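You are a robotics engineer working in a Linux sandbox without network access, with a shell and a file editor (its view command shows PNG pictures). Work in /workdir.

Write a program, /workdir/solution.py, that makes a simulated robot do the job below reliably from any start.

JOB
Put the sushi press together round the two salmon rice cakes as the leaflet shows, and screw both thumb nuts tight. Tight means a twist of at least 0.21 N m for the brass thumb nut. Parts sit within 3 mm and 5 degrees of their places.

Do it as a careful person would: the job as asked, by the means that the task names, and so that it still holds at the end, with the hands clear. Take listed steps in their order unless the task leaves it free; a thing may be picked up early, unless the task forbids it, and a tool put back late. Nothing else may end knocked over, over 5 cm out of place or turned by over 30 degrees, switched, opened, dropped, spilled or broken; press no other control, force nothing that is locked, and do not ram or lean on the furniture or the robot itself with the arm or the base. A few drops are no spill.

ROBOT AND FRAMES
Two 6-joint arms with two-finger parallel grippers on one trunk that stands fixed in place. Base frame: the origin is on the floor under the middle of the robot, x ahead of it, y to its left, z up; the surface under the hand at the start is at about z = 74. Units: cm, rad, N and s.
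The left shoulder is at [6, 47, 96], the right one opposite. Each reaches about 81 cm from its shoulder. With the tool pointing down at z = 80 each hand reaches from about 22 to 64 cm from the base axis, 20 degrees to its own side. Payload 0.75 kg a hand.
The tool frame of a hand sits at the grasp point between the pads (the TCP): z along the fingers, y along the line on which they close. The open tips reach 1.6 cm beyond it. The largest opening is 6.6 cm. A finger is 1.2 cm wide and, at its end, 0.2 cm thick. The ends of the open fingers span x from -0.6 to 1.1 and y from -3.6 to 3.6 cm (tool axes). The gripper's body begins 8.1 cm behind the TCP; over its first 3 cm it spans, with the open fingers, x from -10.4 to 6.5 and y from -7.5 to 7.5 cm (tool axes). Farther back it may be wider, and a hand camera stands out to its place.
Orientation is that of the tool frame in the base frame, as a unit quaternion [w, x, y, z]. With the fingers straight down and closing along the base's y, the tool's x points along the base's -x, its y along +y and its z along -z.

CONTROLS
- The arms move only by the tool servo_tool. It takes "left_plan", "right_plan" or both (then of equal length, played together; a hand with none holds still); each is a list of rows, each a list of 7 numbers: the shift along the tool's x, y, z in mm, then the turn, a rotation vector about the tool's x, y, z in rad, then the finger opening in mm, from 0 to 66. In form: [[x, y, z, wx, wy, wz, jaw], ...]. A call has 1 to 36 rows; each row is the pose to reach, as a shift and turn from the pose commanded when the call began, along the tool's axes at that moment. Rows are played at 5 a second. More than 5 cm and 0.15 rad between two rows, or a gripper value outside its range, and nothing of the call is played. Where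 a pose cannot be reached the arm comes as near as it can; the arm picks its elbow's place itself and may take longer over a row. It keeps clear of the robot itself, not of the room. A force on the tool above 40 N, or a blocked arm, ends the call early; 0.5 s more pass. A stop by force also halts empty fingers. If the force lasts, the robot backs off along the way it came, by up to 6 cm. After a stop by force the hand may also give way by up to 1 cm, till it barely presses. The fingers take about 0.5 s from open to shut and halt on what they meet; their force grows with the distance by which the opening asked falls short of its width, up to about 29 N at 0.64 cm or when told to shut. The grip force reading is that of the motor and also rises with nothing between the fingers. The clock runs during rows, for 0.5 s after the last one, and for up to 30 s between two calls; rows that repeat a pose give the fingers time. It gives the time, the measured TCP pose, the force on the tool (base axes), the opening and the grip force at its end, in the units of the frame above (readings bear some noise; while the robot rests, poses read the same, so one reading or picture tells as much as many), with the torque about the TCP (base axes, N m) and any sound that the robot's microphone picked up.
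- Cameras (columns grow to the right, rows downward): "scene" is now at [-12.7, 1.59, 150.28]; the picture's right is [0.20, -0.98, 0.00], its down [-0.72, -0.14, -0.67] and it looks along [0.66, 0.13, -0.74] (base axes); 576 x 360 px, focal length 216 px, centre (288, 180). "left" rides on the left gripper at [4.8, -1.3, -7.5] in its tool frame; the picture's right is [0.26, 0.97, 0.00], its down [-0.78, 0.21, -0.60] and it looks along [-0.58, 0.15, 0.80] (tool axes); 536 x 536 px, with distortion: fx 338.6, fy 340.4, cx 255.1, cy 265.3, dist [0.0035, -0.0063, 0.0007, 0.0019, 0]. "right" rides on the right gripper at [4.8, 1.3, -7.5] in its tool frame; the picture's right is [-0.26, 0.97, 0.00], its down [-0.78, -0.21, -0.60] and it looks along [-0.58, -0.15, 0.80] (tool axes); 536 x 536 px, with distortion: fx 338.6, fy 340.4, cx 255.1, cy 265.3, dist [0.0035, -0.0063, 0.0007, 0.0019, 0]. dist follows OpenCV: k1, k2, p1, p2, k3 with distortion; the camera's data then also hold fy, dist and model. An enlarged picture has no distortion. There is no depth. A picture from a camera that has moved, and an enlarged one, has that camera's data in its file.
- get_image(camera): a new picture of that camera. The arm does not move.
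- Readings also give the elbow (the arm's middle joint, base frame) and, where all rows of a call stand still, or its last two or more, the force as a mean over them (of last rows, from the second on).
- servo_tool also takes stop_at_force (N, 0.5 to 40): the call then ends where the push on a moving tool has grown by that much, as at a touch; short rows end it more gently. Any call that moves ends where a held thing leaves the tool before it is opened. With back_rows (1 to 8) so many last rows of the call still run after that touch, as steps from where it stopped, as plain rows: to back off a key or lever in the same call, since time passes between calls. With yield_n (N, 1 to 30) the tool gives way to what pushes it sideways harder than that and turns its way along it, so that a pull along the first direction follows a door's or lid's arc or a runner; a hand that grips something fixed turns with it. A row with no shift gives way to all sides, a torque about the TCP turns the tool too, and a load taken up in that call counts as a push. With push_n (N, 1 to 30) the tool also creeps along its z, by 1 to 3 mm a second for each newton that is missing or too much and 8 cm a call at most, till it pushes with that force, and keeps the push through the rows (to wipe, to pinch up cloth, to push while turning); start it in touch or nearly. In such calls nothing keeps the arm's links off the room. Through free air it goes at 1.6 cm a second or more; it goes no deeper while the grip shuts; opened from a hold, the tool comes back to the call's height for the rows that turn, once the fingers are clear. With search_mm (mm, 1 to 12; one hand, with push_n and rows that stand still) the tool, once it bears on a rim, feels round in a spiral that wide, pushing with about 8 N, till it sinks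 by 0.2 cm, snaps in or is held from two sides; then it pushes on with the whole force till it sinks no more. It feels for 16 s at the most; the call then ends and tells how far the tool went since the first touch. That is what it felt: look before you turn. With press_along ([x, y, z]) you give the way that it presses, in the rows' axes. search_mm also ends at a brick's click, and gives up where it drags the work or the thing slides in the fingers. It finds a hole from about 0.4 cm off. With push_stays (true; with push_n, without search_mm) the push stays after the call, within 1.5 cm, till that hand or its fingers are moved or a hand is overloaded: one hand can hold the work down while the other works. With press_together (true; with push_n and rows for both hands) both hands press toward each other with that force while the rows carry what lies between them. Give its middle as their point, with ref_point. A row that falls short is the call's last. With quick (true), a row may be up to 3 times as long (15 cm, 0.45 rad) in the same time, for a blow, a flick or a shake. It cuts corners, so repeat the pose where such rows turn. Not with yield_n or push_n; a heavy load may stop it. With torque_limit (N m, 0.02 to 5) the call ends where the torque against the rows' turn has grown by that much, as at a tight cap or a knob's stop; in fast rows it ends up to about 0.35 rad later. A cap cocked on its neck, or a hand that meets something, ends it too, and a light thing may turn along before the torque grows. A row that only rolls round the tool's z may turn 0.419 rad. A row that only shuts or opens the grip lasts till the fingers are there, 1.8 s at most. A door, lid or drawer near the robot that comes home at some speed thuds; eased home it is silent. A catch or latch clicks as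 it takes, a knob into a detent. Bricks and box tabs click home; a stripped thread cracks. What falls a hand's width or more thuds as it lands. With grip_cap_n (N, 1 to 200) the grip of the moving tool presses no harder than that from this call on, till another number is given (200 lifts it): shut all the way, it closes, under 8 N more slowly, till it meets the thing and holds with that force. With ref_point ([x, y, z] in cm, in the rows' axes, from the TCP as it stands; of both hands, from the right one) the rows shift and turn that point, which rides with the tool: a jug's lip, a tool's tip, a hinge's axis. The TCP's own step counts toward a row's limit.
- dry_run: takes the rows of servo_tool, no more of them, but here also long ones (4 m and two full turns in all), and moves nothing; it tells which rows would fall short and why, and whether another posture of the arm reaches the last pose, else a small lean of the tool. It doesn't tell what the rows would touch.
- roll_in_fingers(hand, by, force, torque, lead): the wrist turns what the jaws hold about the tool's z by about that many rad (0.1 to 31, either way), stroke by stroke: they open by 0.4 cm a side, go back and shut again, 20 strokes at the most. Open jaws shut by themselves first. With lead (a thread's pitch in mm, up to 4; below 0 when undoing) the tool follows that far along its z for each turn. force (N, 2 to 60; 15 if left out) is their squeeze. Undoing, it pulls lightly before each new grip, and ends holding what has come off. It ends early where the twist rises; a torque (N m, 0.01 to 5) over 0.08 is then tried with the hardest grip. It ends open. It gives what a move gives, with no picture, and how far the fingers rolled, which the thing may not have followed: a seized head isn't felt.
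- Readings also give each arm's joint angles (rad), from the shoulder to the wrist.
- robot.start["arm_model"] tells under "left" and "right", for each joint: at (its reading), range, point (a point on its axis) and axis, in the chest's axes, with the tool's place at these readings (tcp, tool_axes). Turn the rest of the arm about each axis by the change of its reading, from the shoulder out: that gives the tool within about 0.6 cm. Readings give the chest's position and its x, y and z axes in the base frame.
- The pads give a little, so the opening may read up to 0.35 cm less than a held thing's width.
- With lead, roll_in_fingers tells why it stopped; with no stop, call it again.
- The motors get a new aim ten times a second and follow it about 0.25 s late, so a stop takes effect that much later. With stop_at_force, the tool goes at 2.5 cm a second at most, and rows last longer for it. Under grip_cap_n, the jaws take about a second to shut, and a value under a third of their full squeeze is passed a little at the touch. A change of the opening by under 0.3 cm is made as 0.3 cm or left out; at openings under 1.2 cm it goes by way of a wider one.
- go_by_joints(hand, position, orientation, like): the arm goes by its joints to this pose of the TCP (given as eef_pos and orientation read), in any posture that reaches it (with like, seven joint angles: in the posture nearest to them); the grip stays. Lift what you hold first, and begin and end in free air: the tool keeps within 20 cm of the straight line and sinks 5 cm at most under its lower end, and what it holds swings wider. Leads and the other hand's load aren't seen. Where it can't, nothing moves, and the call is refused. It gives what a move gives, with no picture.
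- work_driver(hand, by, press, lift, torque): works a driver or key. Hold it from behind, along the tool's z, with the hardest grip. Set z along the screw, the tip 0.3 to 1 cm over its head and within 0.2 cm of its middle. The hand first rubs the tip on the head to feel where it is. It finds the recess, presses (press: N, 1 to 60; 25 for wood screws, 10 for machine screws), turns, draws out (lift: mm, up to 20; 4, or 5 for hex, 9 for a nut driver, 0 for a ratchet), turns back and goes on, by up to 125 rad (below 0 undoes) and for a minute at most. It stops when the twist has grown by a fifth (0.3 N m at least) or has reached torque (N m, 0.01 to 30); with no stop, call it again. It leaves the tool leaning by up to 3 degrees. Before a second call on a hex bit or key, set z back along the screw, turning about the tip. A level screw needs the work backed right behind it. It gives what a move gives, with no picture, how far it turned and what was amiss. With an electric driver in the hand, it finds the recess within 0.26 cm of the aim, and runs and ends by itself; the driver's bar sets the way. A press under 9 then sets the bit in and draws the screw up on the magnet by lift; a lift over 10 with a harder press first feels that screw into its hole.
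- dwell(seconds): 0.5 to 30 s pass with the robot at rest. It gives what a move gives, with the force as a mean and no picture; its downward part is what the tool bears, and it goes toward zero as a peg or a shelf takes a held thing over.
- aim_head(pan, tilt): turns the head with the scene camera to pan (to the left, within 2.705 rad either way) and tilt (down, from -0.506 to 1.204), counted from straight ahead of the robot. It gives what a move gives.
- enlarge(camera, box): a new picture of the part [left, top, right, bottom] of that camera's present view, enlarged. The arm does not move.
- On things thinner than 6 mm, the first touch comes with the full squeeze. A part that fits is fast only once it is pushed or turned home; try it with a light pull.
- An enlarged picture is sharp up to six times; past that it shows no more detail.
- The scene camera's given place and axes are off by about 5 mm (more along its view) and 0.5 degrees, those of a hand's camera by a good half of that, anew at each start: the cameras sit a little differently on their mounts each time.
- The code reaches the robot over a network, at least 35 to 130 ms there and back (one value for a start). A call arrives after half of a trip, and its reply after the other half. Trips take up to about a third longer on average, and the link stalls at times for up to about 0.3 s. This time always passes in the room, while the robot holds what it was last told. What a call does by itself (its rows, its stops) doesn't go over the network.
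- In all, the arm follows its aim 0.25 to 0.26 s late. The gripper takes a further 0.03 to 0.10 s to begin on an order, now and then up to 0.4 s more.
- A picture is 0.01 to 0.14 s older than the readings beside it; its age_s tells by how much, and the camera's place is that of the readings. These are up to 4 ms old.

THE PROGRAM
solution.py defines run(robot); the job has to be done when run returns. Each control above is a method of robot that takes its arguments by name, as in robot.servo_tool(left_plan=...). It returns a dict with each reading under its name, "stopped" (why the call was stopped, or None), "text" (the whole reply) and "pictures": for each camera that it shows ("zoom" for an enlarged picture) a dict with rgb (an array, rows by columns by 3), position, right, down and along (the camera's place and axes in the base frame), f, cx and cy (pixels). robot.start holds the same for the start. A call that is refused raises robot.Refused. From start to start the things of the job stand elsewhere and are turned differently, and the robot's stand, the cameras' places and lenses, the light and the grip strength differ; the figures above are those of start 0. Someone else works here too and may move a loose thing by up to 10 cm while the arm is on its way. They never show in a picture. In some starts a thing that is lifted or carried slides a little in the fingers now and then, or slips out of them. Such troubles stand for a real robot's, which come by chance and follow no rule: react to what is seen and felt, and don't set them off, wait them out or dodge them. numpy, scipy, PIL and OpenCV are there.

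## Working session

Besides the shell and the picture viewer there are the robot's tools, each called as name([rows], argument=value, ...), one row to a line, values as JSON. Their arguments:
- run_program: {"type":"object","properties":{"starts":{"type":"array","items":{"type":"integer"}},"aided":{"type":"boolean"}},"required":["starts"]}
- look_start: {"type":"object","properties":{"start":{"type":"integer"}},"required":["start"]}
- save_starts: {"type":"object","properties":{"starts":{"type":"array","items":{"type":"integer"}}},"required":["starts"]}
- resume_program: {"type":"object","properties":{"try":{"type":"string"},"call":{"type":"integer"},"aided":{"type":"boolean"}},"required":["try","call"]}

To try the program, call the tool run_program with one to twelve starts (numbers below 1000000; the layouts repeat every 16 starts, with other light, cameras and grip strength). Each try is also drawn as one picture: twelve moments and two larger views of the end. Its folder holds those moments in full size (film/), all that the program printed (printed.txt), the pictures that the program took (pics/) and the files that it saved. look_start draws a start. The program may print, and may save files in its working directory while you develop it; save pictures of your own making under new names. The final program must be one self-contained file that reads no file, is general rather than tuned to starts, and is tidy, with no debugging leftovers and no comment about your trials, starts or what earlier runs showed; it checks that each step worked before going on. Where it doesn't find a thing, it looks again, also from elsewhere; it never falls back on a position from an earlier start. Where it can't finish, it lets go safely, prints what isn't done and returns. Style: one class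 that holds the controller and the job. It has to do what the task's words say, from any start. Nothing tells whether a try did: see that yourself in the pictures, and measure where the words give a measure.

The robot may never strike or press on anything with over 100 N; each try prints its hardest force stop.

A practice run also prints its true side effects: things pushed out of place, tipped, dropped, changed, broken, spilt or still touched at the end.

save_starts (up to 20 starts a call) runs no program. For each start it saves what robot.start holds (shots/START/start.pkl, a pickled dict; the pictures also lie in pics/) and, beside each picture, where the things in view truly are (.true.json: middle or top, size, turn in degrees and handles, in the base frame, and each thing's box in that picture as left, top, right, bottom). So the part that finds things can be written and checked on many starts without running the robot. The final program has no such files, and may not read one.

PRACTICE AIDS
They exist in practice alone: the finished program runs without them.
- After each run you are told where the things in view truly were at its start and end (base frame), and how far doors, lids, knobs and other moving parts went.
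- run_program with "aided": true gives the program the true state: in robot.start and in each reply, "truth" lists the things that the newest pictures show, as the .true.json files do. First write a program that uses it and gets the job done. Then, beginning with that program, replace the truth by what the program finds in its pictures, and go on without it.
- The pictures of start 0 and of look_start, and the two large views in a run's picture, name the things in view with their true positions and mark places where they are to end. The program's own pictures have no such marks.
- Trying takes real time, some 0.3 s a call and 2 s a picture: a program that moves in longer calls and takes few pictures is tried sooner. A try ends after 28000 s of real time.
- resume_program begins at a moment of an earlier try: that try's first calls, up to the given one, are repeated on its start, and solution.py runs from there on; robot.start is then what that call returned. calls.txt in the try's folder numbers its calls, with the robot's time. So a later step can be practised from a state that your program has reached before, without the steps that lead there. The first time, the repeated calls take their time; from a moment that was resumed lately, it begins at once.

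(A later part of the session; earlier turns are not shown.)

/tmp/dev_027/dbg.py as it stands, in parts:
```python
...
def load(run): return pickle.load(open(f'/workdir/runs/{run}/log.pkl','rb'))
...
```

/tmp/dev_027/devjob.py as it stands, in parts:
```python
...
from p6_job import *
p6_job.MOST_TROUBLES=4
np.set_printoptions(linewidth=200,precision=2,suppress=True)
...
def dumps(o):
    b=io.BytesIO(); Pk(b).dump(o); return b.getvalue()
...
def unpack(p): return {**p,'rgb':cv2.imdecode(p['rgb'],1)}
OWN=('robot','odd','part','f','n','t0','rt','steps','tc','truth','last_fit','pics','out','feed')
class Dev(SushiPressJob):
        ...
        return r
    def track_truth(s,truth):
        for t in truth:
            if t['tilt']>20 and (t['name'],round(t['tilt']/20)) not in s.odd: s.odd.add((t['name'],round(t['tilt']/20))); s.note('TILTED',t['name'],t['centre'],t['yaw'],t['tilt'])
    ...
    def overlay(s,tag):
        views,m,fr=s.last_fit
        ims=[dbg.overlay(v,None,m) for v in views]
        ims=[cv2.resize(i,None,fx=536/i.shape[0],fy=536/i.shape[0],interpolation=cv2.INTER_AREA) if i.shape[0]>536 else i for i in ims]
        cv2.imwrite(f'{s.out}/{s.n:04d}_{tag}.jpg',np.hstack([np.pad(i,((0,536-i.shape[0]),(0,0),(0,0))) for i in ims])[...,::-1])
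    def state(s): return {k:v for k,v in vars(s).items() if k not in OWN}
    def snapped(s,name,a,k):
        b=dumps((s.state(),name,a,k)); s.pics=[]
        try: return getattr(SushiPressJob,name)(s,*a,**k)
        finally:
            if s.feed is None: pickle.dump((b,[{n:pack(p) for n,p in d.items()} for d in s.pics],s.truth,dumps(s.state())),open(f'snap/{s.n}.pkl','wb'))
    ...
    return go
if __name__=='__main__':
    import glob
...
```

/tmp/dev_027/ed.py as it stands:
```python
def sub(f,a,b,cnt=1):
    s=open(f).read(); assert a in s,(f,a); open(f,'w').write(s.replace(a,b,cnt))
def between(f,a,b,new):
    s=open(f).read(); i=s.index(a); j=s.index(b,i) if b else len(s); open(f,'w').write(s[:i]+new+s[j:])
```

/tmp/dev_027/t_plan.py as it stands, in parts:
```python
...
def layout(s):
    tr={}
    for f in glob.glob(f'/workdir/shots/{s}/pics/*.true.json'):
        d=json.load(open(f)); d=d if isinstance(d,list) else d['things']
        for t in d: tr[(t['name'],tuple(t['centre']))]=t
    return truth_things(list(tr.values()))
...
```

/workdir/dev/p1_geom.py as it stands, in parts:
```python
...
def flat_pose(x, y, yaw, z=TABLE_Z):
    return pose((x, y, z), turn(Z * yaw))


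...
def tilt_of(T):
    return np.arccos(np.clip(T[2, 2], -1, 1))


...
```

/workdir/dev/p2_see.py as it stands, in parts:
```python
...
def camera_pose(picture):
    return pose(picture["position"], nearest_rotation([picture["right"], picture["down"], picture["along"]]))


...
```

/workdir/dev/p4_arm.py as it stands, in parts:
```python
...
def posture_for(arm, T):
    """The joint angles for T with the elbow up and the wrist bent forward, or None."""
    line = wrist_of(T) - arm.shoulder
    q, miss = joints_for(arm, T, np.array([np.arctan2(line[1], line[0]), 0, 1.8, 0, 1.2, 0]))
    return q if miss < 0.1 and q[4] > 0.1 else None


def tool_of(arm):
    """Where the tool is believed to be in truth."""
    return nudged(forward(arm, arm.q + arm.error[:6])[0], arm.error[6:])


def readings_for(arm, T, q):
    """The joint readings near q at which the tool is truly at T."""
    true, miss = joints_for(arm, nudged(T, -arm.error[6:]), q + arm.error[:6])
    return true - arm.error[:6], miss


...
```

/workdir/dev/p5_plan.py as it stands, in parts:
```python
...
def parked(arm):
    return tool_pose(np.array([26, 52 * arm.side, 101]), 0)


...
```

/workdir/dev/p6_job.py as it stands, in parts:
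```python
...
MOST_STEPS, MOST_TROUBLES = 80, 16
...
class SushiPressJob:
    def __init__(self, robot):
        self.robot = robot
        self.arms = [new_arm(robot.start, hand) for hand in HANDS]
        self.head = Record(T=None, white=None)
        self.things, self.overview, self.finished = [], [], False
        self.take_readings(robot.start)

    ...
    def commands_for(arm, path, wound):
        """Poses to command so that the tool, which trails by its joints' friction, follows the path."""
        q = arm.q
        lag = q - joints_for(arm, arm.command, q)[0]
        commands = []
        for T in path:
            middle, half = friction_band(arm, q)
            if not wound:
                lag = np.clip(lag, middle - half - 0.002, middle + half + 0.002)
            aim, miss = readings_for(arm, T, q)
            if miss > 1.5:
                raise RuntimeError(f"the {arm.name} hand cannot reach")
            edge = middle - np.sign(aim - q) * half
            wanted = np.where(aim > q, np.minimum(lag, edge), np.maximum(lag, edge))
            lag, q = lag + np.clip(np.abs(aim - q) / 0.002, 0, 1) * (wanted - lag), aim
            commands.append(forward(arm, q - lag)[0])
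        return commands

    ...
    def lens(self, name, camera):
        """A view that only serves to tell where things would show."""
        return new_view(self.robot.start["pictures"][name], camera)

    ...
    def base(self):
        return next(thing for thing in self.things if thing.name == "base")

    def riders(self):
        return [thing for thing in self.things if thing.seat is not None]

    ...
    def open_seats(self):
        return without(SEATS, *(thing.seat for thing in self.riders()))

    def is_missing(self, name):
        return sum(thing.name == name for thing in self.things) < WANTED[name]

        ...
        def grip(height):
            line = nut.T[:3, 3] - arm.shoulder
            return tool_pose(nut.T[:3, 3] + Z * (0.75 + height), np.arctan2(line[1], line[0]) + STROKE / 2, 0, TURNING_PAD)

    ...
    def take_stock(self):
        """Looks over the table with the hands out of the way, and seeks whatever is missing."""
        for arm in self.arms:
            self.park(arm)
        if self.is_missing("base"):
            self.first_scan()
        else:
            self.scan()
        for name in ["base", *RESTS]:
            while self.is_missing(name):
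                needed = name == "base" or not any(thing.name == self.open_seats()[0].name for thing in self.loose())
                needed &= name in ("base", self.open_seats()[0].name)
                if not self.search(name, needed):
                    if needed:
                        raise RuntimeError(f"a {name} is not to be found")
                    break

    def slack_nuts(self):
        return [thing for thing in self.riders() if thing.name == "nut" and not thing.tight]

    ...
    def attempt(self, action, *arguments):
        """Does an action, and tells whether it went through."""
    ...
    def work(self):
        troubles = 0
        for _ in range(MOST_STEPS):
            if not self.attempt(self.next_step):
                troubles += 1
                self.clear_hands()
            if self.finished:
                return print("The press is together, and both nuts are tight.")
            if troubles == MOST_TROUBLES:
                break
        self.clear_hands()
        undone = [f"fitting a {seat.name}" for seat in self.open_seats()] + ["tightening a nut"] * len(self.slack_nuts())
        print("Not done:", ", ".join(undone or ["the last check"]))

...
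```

```bash
cd /workdir/dev; python3 - <<'EOF'
from ed import *
f='p6_job.py'
between(f,'''        for name in ["base", *RESTS]:''','    def slack_nuts','''        for name in ["base", *RESTS]:
            while self.is_missing(name):
                needed = name in ("base", self.open_seats()[0].name)
                if not self.search(name, needed):
                    if not needed:
                        break
                    self.troubles += MOST_TROUBLES // 3
                    raise RuntimeError(f"a {name} is not to be found")

''')
sub(f,'self.things, self.overview, self.finished = [], [], False','self.things, self.overview = [], []\n        self.troubles, self.finished = 0, False')
sub(f,'''        troubles = 0
        for _ in range(MOST_STEPS):
            if not self.attempt(self.next_step):
                troubles += 1
''','''        for _ in range(MOST_STEPS):
            if not self.attempt(self.next_step):
                self.troubles += 1
''')
sub(f,'if troubles == MOST_TROUBLES:','if self.troubles >= MOST_TROUBLES:')
f='devjob.py'
sub(f,"'pics','out','feed')","'pics','out','feed','overview')")
sub(f,"p6_job.MOST_TROUBLES=4","p6_job.MOST_TROUBLES=6")
sub(f,"    def track_truth","""    def trouble(s,e):
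        s.note('TROUBLE',e,[f.name for f in traceback.extract_tb(e.__traceback__) if 'devjob' not in f.filename][2:])
        if isinstance(e,ValueError): s.note('EXC',traceback.format_exc())
    def first_scan(s):
        s.snapped('first_scan',(),{}); s.overlay('scan'); s.note('first',len(s.things),[d for d in p3_find.DEBUG if not d[1] or d[1][0][0]<0.7]); p3_find.DEBUG.clear()
    def search(s,name,th):
        s.note('>> search',name,th); pickle.dump((dumps(s.state()),[dict(rgb=v.rgb.astype(np.float16),focal=v.focal,centre=v.centre,size=v.size) for v in s.overview],s.truth),open(f'snap/search{s.n}.pkl','wb'))
        r=super().search(name,th)
        if not r: s.note('search failed',p3_find.DEBUG); p3_find.DEBUG.clear()
        return r
    def track_truth""")
EOF
cat > t_sim.py <<'EOF'
"""kinematic stand-in for the robot: tests planning and routes on the true layouts"""
from t_plan import layout
from p6_job import *
import pickle,sys,time,traceback
np.set_printoptions(linewidth=200,precision=1,suppress=True)
class S(SushiPressJob):
    rows=0; worst=0; loud=False
    def note(s,*a): pass
    def trouble(s,e): print([f.name for f in traceback.extract_tb(e.__traceback__)][2:],end=' ')
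    def call(s,control,**k): return {'stopped':None}
    def go_to_park(s,a): a.q=posture_for(a,parked(a)); a.command=parked(a)
    def follow(s,arms,paths,wound=False,**k):
        s.rows+=max(map(len,paths))
        for a,p in zip(arms,paths):
            for T in p:
                q,miss=readings_for(a,T,a.q)
                if miss>0.3: print(f'MISS({a.name[0]} {miss:.1f} {q})',end=' ')
                if miss>1.5: raise RuntimeError('cannot reach')
                s.worst=max(s.worst,np.abs(q-a.q).max()); a.q=q
            a.command=tool_of(a)
            if a.load is not None: a.load.T=tool_of(a)@a.hold
    def set_jaw(s,a,o,**k):
        a.jaw=min(o,FULL_OPENING); a.width=a.jaw if o else s.expect
    def take(s,way): s.expect=way.grip.width; super().take(way)
    def put_down(s,w):
        if w: 
            tl=lambda T:np.degrees(np.arccos(-T[2,2]))*np.sign(-T[2,0])
            print(f'[{w.thing.name} {w.arm.name[0]} c={w.cost:.1f} {np.degrees(tilt_of(w.thing.T)):.0f}->{np.degrees(tilt_of(w.goal)):.0f} w{w.grip.width:.1f}+{w.opening-w.grip.width:.1f} tool {tl(w.thing.T@w.grip.T):.0f}->{tl(w.goal@w.grip.T):.0f}]',end=' ')
        super().put_down(w)
        if 30<np.degrees(tilt_of(w.thing.T))<50: w.thing.T=flat_pose(*w.thing.T[:2,3],0.3)
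    def slide_base(s,path):
        s.expect=1.7; T=s.base.T; super().slide_base(path); print('SLIDE',s.base.T[:2,3],end=' ')
        for t in s.riders(): t.T=s.base.T@t.seat.local
    def look(s,*a,**k):
        for t in s.things: t.support,t.seen=1,100
    def scan(s,*a,**k): pass
    def lower(s,arm,T,*a,**k):
        s.follow([arm],[[T]]); return 0
    def screw_down(s,nut): nut.tight=True
    def fit_part(s,w,seat):
        print(f'{seat.name[:3]} {w.arm.name[0]} {w.cost:.1f}+{w.opening-w.grip.width:.1f}',end='; '); super().fit_part(w,seat)
    def watch_from_aside(s,*a):
        r=super().watch_from_aside(*a)
        if not r: print('NOWATCH',end=' ')
        return r
def new(l):
    j=S(Record(start=pickle.load(open(f'/workdir/shots/{l}/start.pkl','rb')),Refused=KeyError)); j.things=layout(l); j.head.T=camera_pose(j.robot.start['pictures']['scene'])
    for a in j.arms: j.go_to_park(a)
    return j
if __name__=='__main__':
  for l in map(int,sys.argv[1:]):
    t0=time.time(); print('\n',l,end=' '); j=new(l); j.work()
    print('rows',j.rows,'jump',round(j.worst,2),'time',round(time.time()-t0,1))
EOF
export OMP_NUM_THREADS=1; (timeout 560 python3 t_sim.py 0 1 2 3 4 5 6 7 > /tmp/a.txt 2>&1 &  timeout 560 python3 t_sim.py 8 9 10 11 12 13 14 15 > /tmp/b.txt 2>&1; wait); cat /tmp/a.txt /tmp/b.txt | cut -c1-620
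```

```text
 0 [bar l c=1.7 0->0 w3.0+1.8 tool 6->6] SLIDE [32.  1.] lon l 0.6+1.8; lon l 0.7+1.8; cak r 1.6+1.8; cak r 1.0+1.8; sho l 0.5+1.8; sho l 2.2+1.8; sho l 0.7+1.8; blo r 0.7+1.8; blo r 0.9+1.8; bar l 0.1+1.8; [nut r c=1.5 0->0 w2.9+1.8 tool 23->23] nut r 0.0+1.8; [nut r c=1.7 0->0 w2.9+1.8 tool 23->23] [nut r c=0.4 0->0 w2.9+1.8 tool 6->6] [nut r c=0.0 0->0 w2.9+1.8 tool 0->0] [nut r c=0.1 0->0 w2.9+1.8 tool 0->0] [nut r c=0.2 0->0 w2.9+1.8 tool 0->0] [nut r c=0.3 0->0 w2.9+1.8 tool 0->0] [nut r c=0.3 0->0 w2.9+1.8 tool 17->17] [nut r c=0.3 0->0 w2.9+1.8 tool 17->17] [nut r c=0.5 0->0 w2.9+1.8 tool 17->17] [nut r c
rows 8336 jump 0.19 time 43.3

 1 [bar l c=1.6 0->0 w3.0+1.8 tool 6->6] SLIDE [34.  6.] lon l 0.0+1.8; lon l 0.1+1.8; cak r 4.7+1.8; cak r 2.0+1.8; sho l 0.2+1.8; sho l 1.2+1.8; sho l 0.4+1.8; blo r 1.5+1.8; blo r 0.7+1.8; bar l 0.0+1.8; [nut r c=3.4 0->0 w2.9+1.8 tool 29->29] nut r 0.2+1.8; [nut r c=3.4 0->0 w2.9+1.8 tool 29->29] [nut r c=0.2 0->0 w2.9+1.8 tool 6->6] [nut r c=0.3 0->0 w2.9+1.8 tool 6->6] [nut r c=0.3 0->0 w2.9+1.8 tool 6->6] [nut r c=0.5 0->0 w2.9+1.8 tool 0->0] [nut r c=0.1 0->0 w2.9+1.8 tool 0->0] [nut r c=0.1 0->0 w2.9+1.8 tool 0->0] [nut r c=0.2 0->0 w2.9+1.8 tool 0->0] [nut r c=0.3 0->0 w2.9+1.8 tool 0->0] [nut r c=0.4 0
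rows 8281 jump 0.18 time 42.6

 2 [bar l c=2.0 0->0 w3.0+1.8 tool 11->11] SLIDE [32.  4.] lon l 0.2+1.8; lon l 0.3+1.8; cak r 3.7+1.8; cak r 1.3+1.8; sho l 0.9+1.8; sho l 1.0+1.8; sho l 2.8+1.8; blo r 1.1+1.8; blo r 0.2+1.8; bar l 0.0+1.8; [nut r c=0.6 0->0 w2.9+1.8 tool 17->17] nut r 0.0+1.8; [nut r c=1.9 0->0 w2.9+1.8 tool 29->29] [nut r c=0.1 0->0 w2.9+1.8 tool 6->6] [nut r c=0.1 0->0 w2.9+1.8 tool 6->6] [nut r c=0.1 0->0 w2.9+1.8 tool 6->6] [nut r c=0.2 0->0 w2.9+1.8 tool 6->6] [nut r c=0.4 0->0 w2.9+1.8 tool 0->0] [nut r c=0.0 0->0 w2.9+1.8 tool 0->0] [nut r c=0.0 0->0 w2.9+1.8 tool 0->0] [nut r c=0.1 0->0 w2.9+1.8 tool 0->0] [nut r c=0.2
rows 8257 jump 0.18 time 46.4

 3 [bar l c=2.2 0->0 w3.0+1.8 tool 11->11] SLIDE [32.  2.] lon l 0.2+1.8; lon l 0.7+1.8; cak r 2.3+1.8; cak r 1.1+1.8; sho l 0.3+1.8; sho l 1.7+1.8; sho l 2.3+1.8; blo r 0.9+1.8; blo r 0.1+1.8; bar l 0.1+1.8; [nut r c=1.3 0->0 w2.9+1.8 tool 23->23] nut r 0.1+1.8; [nut r c=1.7 0->0 w2.9+1.8 tool 23->23] [nut r c=0.1 0->0 w2.9+1.8 tool 6->6] [nut r c=0.1 0->0 w2.9+1.8 tool 6->6] [nut r c=0.1 0->0 w2.9+1.8 tool 6->6] [nut r c=0.3 0->0 w2.9+1.8 tool 6->6] [nut r c=0.5 0->0 w2.9+1.8 tool 0->0] [nut r c=0.8 0->0 w2.9+1.8 tool 23->23] [nut r c=0.9 0->0 w2.9+1.8 tool 0->0] [nut r c=0.9 0->0 w2.9+1.8 tool 23->23] [nut r c
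rows 8725 jump 0.16 time 44.8

 4 [bar l c=1.4 0->0 w3.0+1.8 tool 0->0] SLIDE [32.  1.] lon l 0.3+1.8; lon l 0.2+1.8; cak r 1.6+1.8; cak r 1.0+1.8; sho l 0.5+1.8; sho l 2.3+1.8; sho l 1.8+1.8; blo r 0.6+1.8; blo r 0.9+1.8; bar l 0.1+1.8; [nut r c=1.8 0->0 w2.9+1.8 tool 23->23] nut r 0.0+1.8; [nut r c=3.6 0->0 w2.9+1.8 tool 34->34] [nut r c=0.3 0->0 w2.9+1.8 tool 6->6] [nut r c=0.3 0->0 w2.9+1.8 tool 6->6] [nut r c=0.4 0->0 w2.9+1.8 tool 6->6] [nut r c=0.5 0->0 w2.9+1.8 tool 6->6] [nut r c=0.8 0->0 w2.9+1.8 tool 6->6] [nut r c=0.9 0->0 w2.9+1.8 tool 23->23] [nut r c=1.3 0->0 w2.9+1.8 tool 23->23] [nut r c=1.4 0->0 w2.9+1.8 tool 0->0] [nut r c=0
rows 8783 jump 0.18 time 56.5

 5 [bar l c=1.4 0->0 w3.0+1.8 tool 0->0] SLIDE [32.  1.] lon l 0.8+1.8; lon l 0.5+1.8; cak r 1.6+1.8; cak r 1.0+1.8; sho l 0.9+1.8; sho l 2.7+1.8; sho l 2.7+1.8; blo r 0.6+1.8; blo r 1.0+1.8; bar l 0.2+1.8; [nut r c=1.8 0->0 w2.9+1.8 tool 29->29] nut r 0.1+1.8; [nut r c=2.4 0->0 w2.9+1.8 tool 29->29] [nut r c=0.1 0->0 w2.9+1.8 tool 6->6] [nut r c=0.1 0->0 w2.9+1.8 tool 6->6] [nut r c=0.2 0->0 w2.9+1.8 tool 6->6] [nut r c=0.4 0->0 w2.9+1.8 tool 0->0] [nut r c=0.0 0->0 w2.9+1.8 tool 0->0] [nut r c=0.0 0->0 w2.9+1.8 tool 0->0] [nut r c=0.1 0->0 w2.9+1.8 tool 0->0] [nut r c=0.2 0->0 w2.9+1.8 tool 0->0] [nut r c=0.3 0
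rows 8340 jump 0.18 time 46.7

 6 [bar l c=1.4 0->0 w3.0+1.8 tool 6->6] SLIDE [32.  6.] lon l 0.1+1.8; lon l 0.2+1.8; cak r 7.8+1.8; cak r 2.0+1.8; sho l 0.7+1.8; sho l 1.1+1.8; sho l 1.4+1.8; blo r 1.4+1.8; blo r 0.4+1.8; bar l 0.0+1.8; [nut r c=0.5 0->0 w2.9+1.8 tool 17->17] nut r 0.1+1.8; [nut r c=1.2 0->0 w2.9+1.8 tool 23->23] [nut r c=0.1 0->0 w2.9+1.8 tool 6->6] [nut r c=0.1 0->0 w2.9+1.8 tool 6->6] [nut r c=0.1 0->0 w2.9+1.8 tool 6->6] [nut r c=0.3 0->0 w2.9+1.8 tool 6->6] [nut r c=0.3 0->0 w2.9+1.8 tool 0->0] [nut r c=0.8 0->0 w2.9+1.8 tool 0->0] [nut r c=0.8 0->0 w2.9+1.8 tool 0->0] [nut r c=0.9 0->0 w2.9+1.8 tool 23->23] [nut r c=0.9
rows 8700 jump 0.18 time 44.2

 7 [bar l c=1.6 0->0 w3.0+1.8 tool 6->6] SLIDE [32.  4.] lon l 0.3+1.8; lon l 0.6+1.8; cak r 3.9+1.8; cak r 1.4+1.8; sho l 0.2+1.8; sho l 1.6+1.8; sho l 5.1+1.8; blo r 1.1+1.8; blo r 0.4+1.8; bar l 0.0+1.8; [nut r c=1.3 0->0 w2.9+1.8 tool 23->23] nut r 0.1+1.8; [nut r c=2.9 0->0 w2.9+1.8 tool 29->29] [nut r c=0.1 0->0 w2.9+1.8 tool 6->6] [nut r c=0.1 0->0 w2.9+1.8 tool 6->6] [nut r c=0.1 0->0 w2.9+1.8 tool 6->6] [nut r c=0.3 0->0 w2.9+1.8 tool 6->6] [nut r c=0.3 0->0 w2.9+1.8 tool 0->0] [nut r c=0.8 0->0 w2.9+1.8 tool 0->0] [nut r c=0.8 0->0 w2.9+1.8 tool 0->0] [nut r c=0.9 0->0 w2.9+1.8 tool 23->23] [nut r c=0.9
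rows 8721 jump 0.18 time 41.6

 8 [bar l c=2.0 0->0 w3.0+1.8 tool 11->11] SLIDE [42.  7.] lon l 0.1+1.8; lon l 0.4+1.8; cak l 2.8+1.8; cak r 5.0+1.8; SLIDE [32. 14.] sho l 0.6+1.8; sho l 0.9+1.8; sho l 1.5+1.8; blo r 5.8+1.8; blo r 2.5+1.8; bar l 0.0+1.8; [nut r c=3.3 0->0 w2.9+1.8 tool 34->34] nut l 0.3+1.8; [nut r c=5.3 0->0 w2.9+1.8 tool 40->40] nut l 0.3+1.8; The press is together, and both nuts are tight.
rows 2670 jump 0.14 time 15.7

 9 [bar l c=1.5 0->0 w3.0+1.8 tool 6->6] SLIDE [32.  1.] lon l 0.3+1.8; lon l 0.2+1.8; cak r 1.6+1.8; cak r 1.0+1.8; sho l 0.3+1.8; sho l 2.4+1.8; sho l 3.1+1.8; blo r 0.6+1.8; blo r 0.1+1.8; bar l 0.1+1.8; [nut r c=1.9 0->0 w2.9+1.8 tool 29->29] nut r 0.1+1.8; [nut r c=4.0 0->0 w2.9+1.8 tool 34->34] [nut r c=0.1 0->0 w2.9+1.8 tool 6->6] [nut r c=0.1 0->0 w2.9+1.8 tool 6->6] [nut r c=0.2 0->0 w2.9+1.8 tool 6->6] [nut r c=0.4 0->0 w2.9+1.8 tool 6->6] [nut r c=0.7 0->0 w2.9+1.8 tool 0->0] [nut r c=0.0 0->0 w2.9+1.8 tool 0->0] [nut r c=0.0 0->0 w2.9+1.8 tool 0->0] [nut r c=0.1 0->0 w2.9+1.8 tool 0->0] [nut r c=0.2 0
rows 8291 jump 0.18 time 41.6

 10 [bar l c=1.4 0->0 w3.0+1.8 tool 0->0] SLIDE [32.  4.] lon l 0.4+1.8; lon l 0.6+1.8; cak r 4.3+1.8; cak r 1.3+1.8; sho l 0.3+1.8; sho l 1.0+1.8; sho l 1.9+1.8; blo r 1.2+1.8; blo r 0.2+1.8; bar l 0.0+1.8; [nut r c=2.6 0->0 w2.9+1.8 tool 29->29] nut r 0.1+1.8; [nut r c=5.3 0->0 w2.9+1.8 tool 34->34] [nut r c=0.1 0->0 w2.9+1.8 tool 6->6] [nut r c=0.1 0->0 w2.9+1.8 tool 6->6] [nut r c=0.2 0->0 w2.9+1.8 tool 6->6] [nut r c=0.4 0->0 w2.9+1.8 tool 6->6] [nut r c=0.7 0->0 w2.9+1.8 tool 0->0] [nut r c=0.0 0->0 w2.9+1.8 tool 0->0] [nut r c=0.0 0->0 w2.9+1.8 tool 0->0] [nut r c=0.1 0->0 w2.9+1.8 tool 0->0] [nut r c=0.2 
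rows 8283 jump 0.18 time 45.1

 11 [bar l c=1.6 0->0 w3.0+1.8 tool 6->6] SLIDE [32.  1.] lon l 0.2+1.8; lon l 0.8+1.8; cak r 1.6+1.8; cak r 1.0+1.8; sho l 0.4+1.8; sho l 2.2+1.8; sho l 1.0+1.8; blo r 0.6+1.8; blo r 0.4+1.8; bar l 0.1+1.8; [nut r c=2.3 0->0 w2.9+1.8 tool 29->29] nut r 0.1+1.8; [nut r c=4.0 0->0 w2.9+1.8 tool 34->34] [nut r c=0.1 0->0 w2.9+1.8 tool 6->6] [nut r c=0.1 0->0 w2.9+1.8 tool 6->6] [nut r c=0.4 0->0 w2.9+1.8 tool 6->6] [nut r c=0.4 0->0 w2.9+1.8 tool 0->0] [nut r c=0.0 0->0 w2.9+1.8 tool 0->0] [nut r c=0.0 0->0 w2.9+1.8 tool 0->0] [nut r c=0.1 0->0 w2.9+1.8 tool 0->0] [nut r c=0.2 0->0 w2.9+1.8 tool 0->0] [nut r c=0.3 
rows 8348 jump 0.19 time 45.5

 12 [bar l c=1.6 0->0 w3.0+1.8 tool 6->6] SLIDE [32.  5.] lon l 0.3+1.8; lon l 0.4+1.8; cak r 5.2+1.8; cak r 1.6+1.8; sho l 0.5+1.8; sho l 0.9+1.8; sho l 1.8+1.8; blo r 1.2+1.8; blo r 0.4+1.8; bar l 0.0+1.8; [nut r c=1.1 0->0 w2.9+1.8 tool 23->23] nut r 0.1+1.8; [nut r c=3.9 0->0 w2.9+1.8 tool 34->34] [nut r c=0.1 0->0 w2.9+1.8 tool 6->6] [nut r c=0.1 0->0 w2.9+1.8 tool 6->6] [nut r c=0.1 0->0 w2.9+1.8 tool 6->6] [nut r c=0.3 0->0 w2.9+1.8 tool 6->6] [nut r c=0.3 0->0 w2.9+1.8 tool 0->0] [nut r c=0.8 0->0 w2.9+1.8 tool 0->0] [nut r c=0.8 0->0 w2.9+1.8 tool 0->0] [nut r c=0.9 0->0 w2.9+1.8 tool 23->23] [nut r c=0.
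rows 8719 jump 0.18 time 43.9

 13 [bar l c=1.5 0->0 w3.0+1.8 tool 0->0] SLIDE [32.  1.] lon l 0.2+1.8; lon l 0.1+1.8; cak r 1.7+1.8; cak r 1.0+1.8; sho l 0.3+1.8; sho l 2.2+1.8; sho l 0.9+1.8; blo r 0.6+1.8; blo r 0.3+1.8; bar l 0.1+1.8; [nut r c=0.9 0->0 w2.9+1.8 tool 23->23] nut r 0.1+1.8; [nut r c=3.0 0->0 w2.9+1.8 tool 29->29] [nut r c=0.1 0->0 w2.9+1.8 tool 6->6] [nut r c=0.1 0->0 w2.9+1.8 tool 6->6] [nut r c=0.2 0->0 w2.9+1.8 tool 6->6] [nut r c=0.4 0->0 w2.9+1.8 tool 6->6] [nut r c=0.7 0->0 w2.9+1.8 tool 0->0] [nut r c=0.0 0->0 w2.9+1.8 tool 0->0] [nut r c=0.0 0->0 w2.9+1.8 tool 0->0] [nut r c=0.0 0->0 w2.9+1.8 tool 0->0] [nut r c=0.1 
rows 8260 jump 0.18 time 44.7

 14 [bar r c=2.0 0->0 w3.0+1.8 tool 11->11] SLIDE [32.  0.] lon l 0.4+1.8; lon l 0.5+1.8; cak r 1.1+1.8; cak r 1.0+1.8; sho l 0.4+1.8; sho l 2.8+1.8; sho l 1.0+1.8; blo r 0.5+1.8; blo r 0.4+1.8; bar r 0.2+1.8; [nut r c=1.0 0->0 w2.9+1.8 tool 23->23] nut r 0.1+1.8; [nut r c=1.8 0->0 w2.9+1.8 tool 29->29] [nut r c=0.1 0->0 w2.9+1.8 tool 6->6] [nut r c=0.1 0->0 w2.9+1.8 tool 6->6] [nut r c=0.2 0->0 w2.9+1.8 tool 6->6] [nut r c=0.4 0->0 w2.9+1.8 tool 6->6] [nut r c=0.7 0->0 w2.9+1.8 tool 0->0] [nut r c=0.9 0->0 w2.9+1.8 tool 23->23] [nut r c=1.0 0->0 w2.9+1.8 tool 23->23] [nut r c=1.1 0->0 w2.9+1.8 tool 23->23] [nut 
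rows 8567 jump 0.18 time 46.7

 15 [bar r c=2.4 0->0 w3.0+1.8 tool 17->17] SLIDE [32.  1.] lon l 0.4+1.8; lon l 0.7+1.8; cak r 1.6+1.8; cak r 1.0+1.8; sho l 0.3+1.8; sho l 2.2+1.8; sho l 3.2+1.8; blo r 0.6+1.8; blo r 0.7+1.8; bar r 0.2+1.8; [nut r c=1.0 0->0 w2.9+1.8 tool 23->23] nut r 0.1+1.8; [nut r c=2.3 0->0 w2.9+1.8 tool 29->29] [nut r c=0.1 0->0 w2.9+1.8 tool 6->6] [nut r c=0.1 0->0 w2.9+1.8 tool 6->6] [nut r c=0.2 0->0 w2.9+1.8 tool 6->6] [nut r c=0.4 0->0 w2.9+1.8 tool 0->0] [nut r c=0.0 0->0 w2.9+1.8 tool 0->0] [nut r c=0.0 0->0 w2.9+1.8 tool 0->0] [nut r c=0.0 0->0 w2.9+1.8 tool 0->0] [nut r c=0.1 0->0 w2.9+1.8 tool 0->0] [nut r c=0.
rows 8272 jump 0.18 time 44.4
```

```bash
cd /workdir; ls; ls dev; wc -l dev/p*.py
```

```text
dev
pics
runs
shots
solution.py
start0
D.pkl
__pycache__
colfit.py
colours.pkl
dbg.py
devjob.py
dim2.py
dimfit.py
ed.py
lib0.py
mont.py
nt.sh
old
p1_geom.py
p2_see.py
p3_find.py
p4_arm.py
p5_plan.py
p6_job.py
rep.sh
res.sh
t_acc.py
t_col.py
t_find.py
t_lag.py
t_map.py
t_plan.py
t_sim.py
t_sup.py
t_tip.py
x_an.py
x_c2.py
x_c3.py
x_c4.py
x_c5.py
x_cake.py
x_nut.py
x_step.py
x_truth.py
  321 dev/p1_geom.py
  328 dev/p2_see.py
  148 dev/p3_find.py
  131 dev/p4_arm.py
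  283 dev/p5_plan.py
  718 dev/p6_job.py
 1929 total
```

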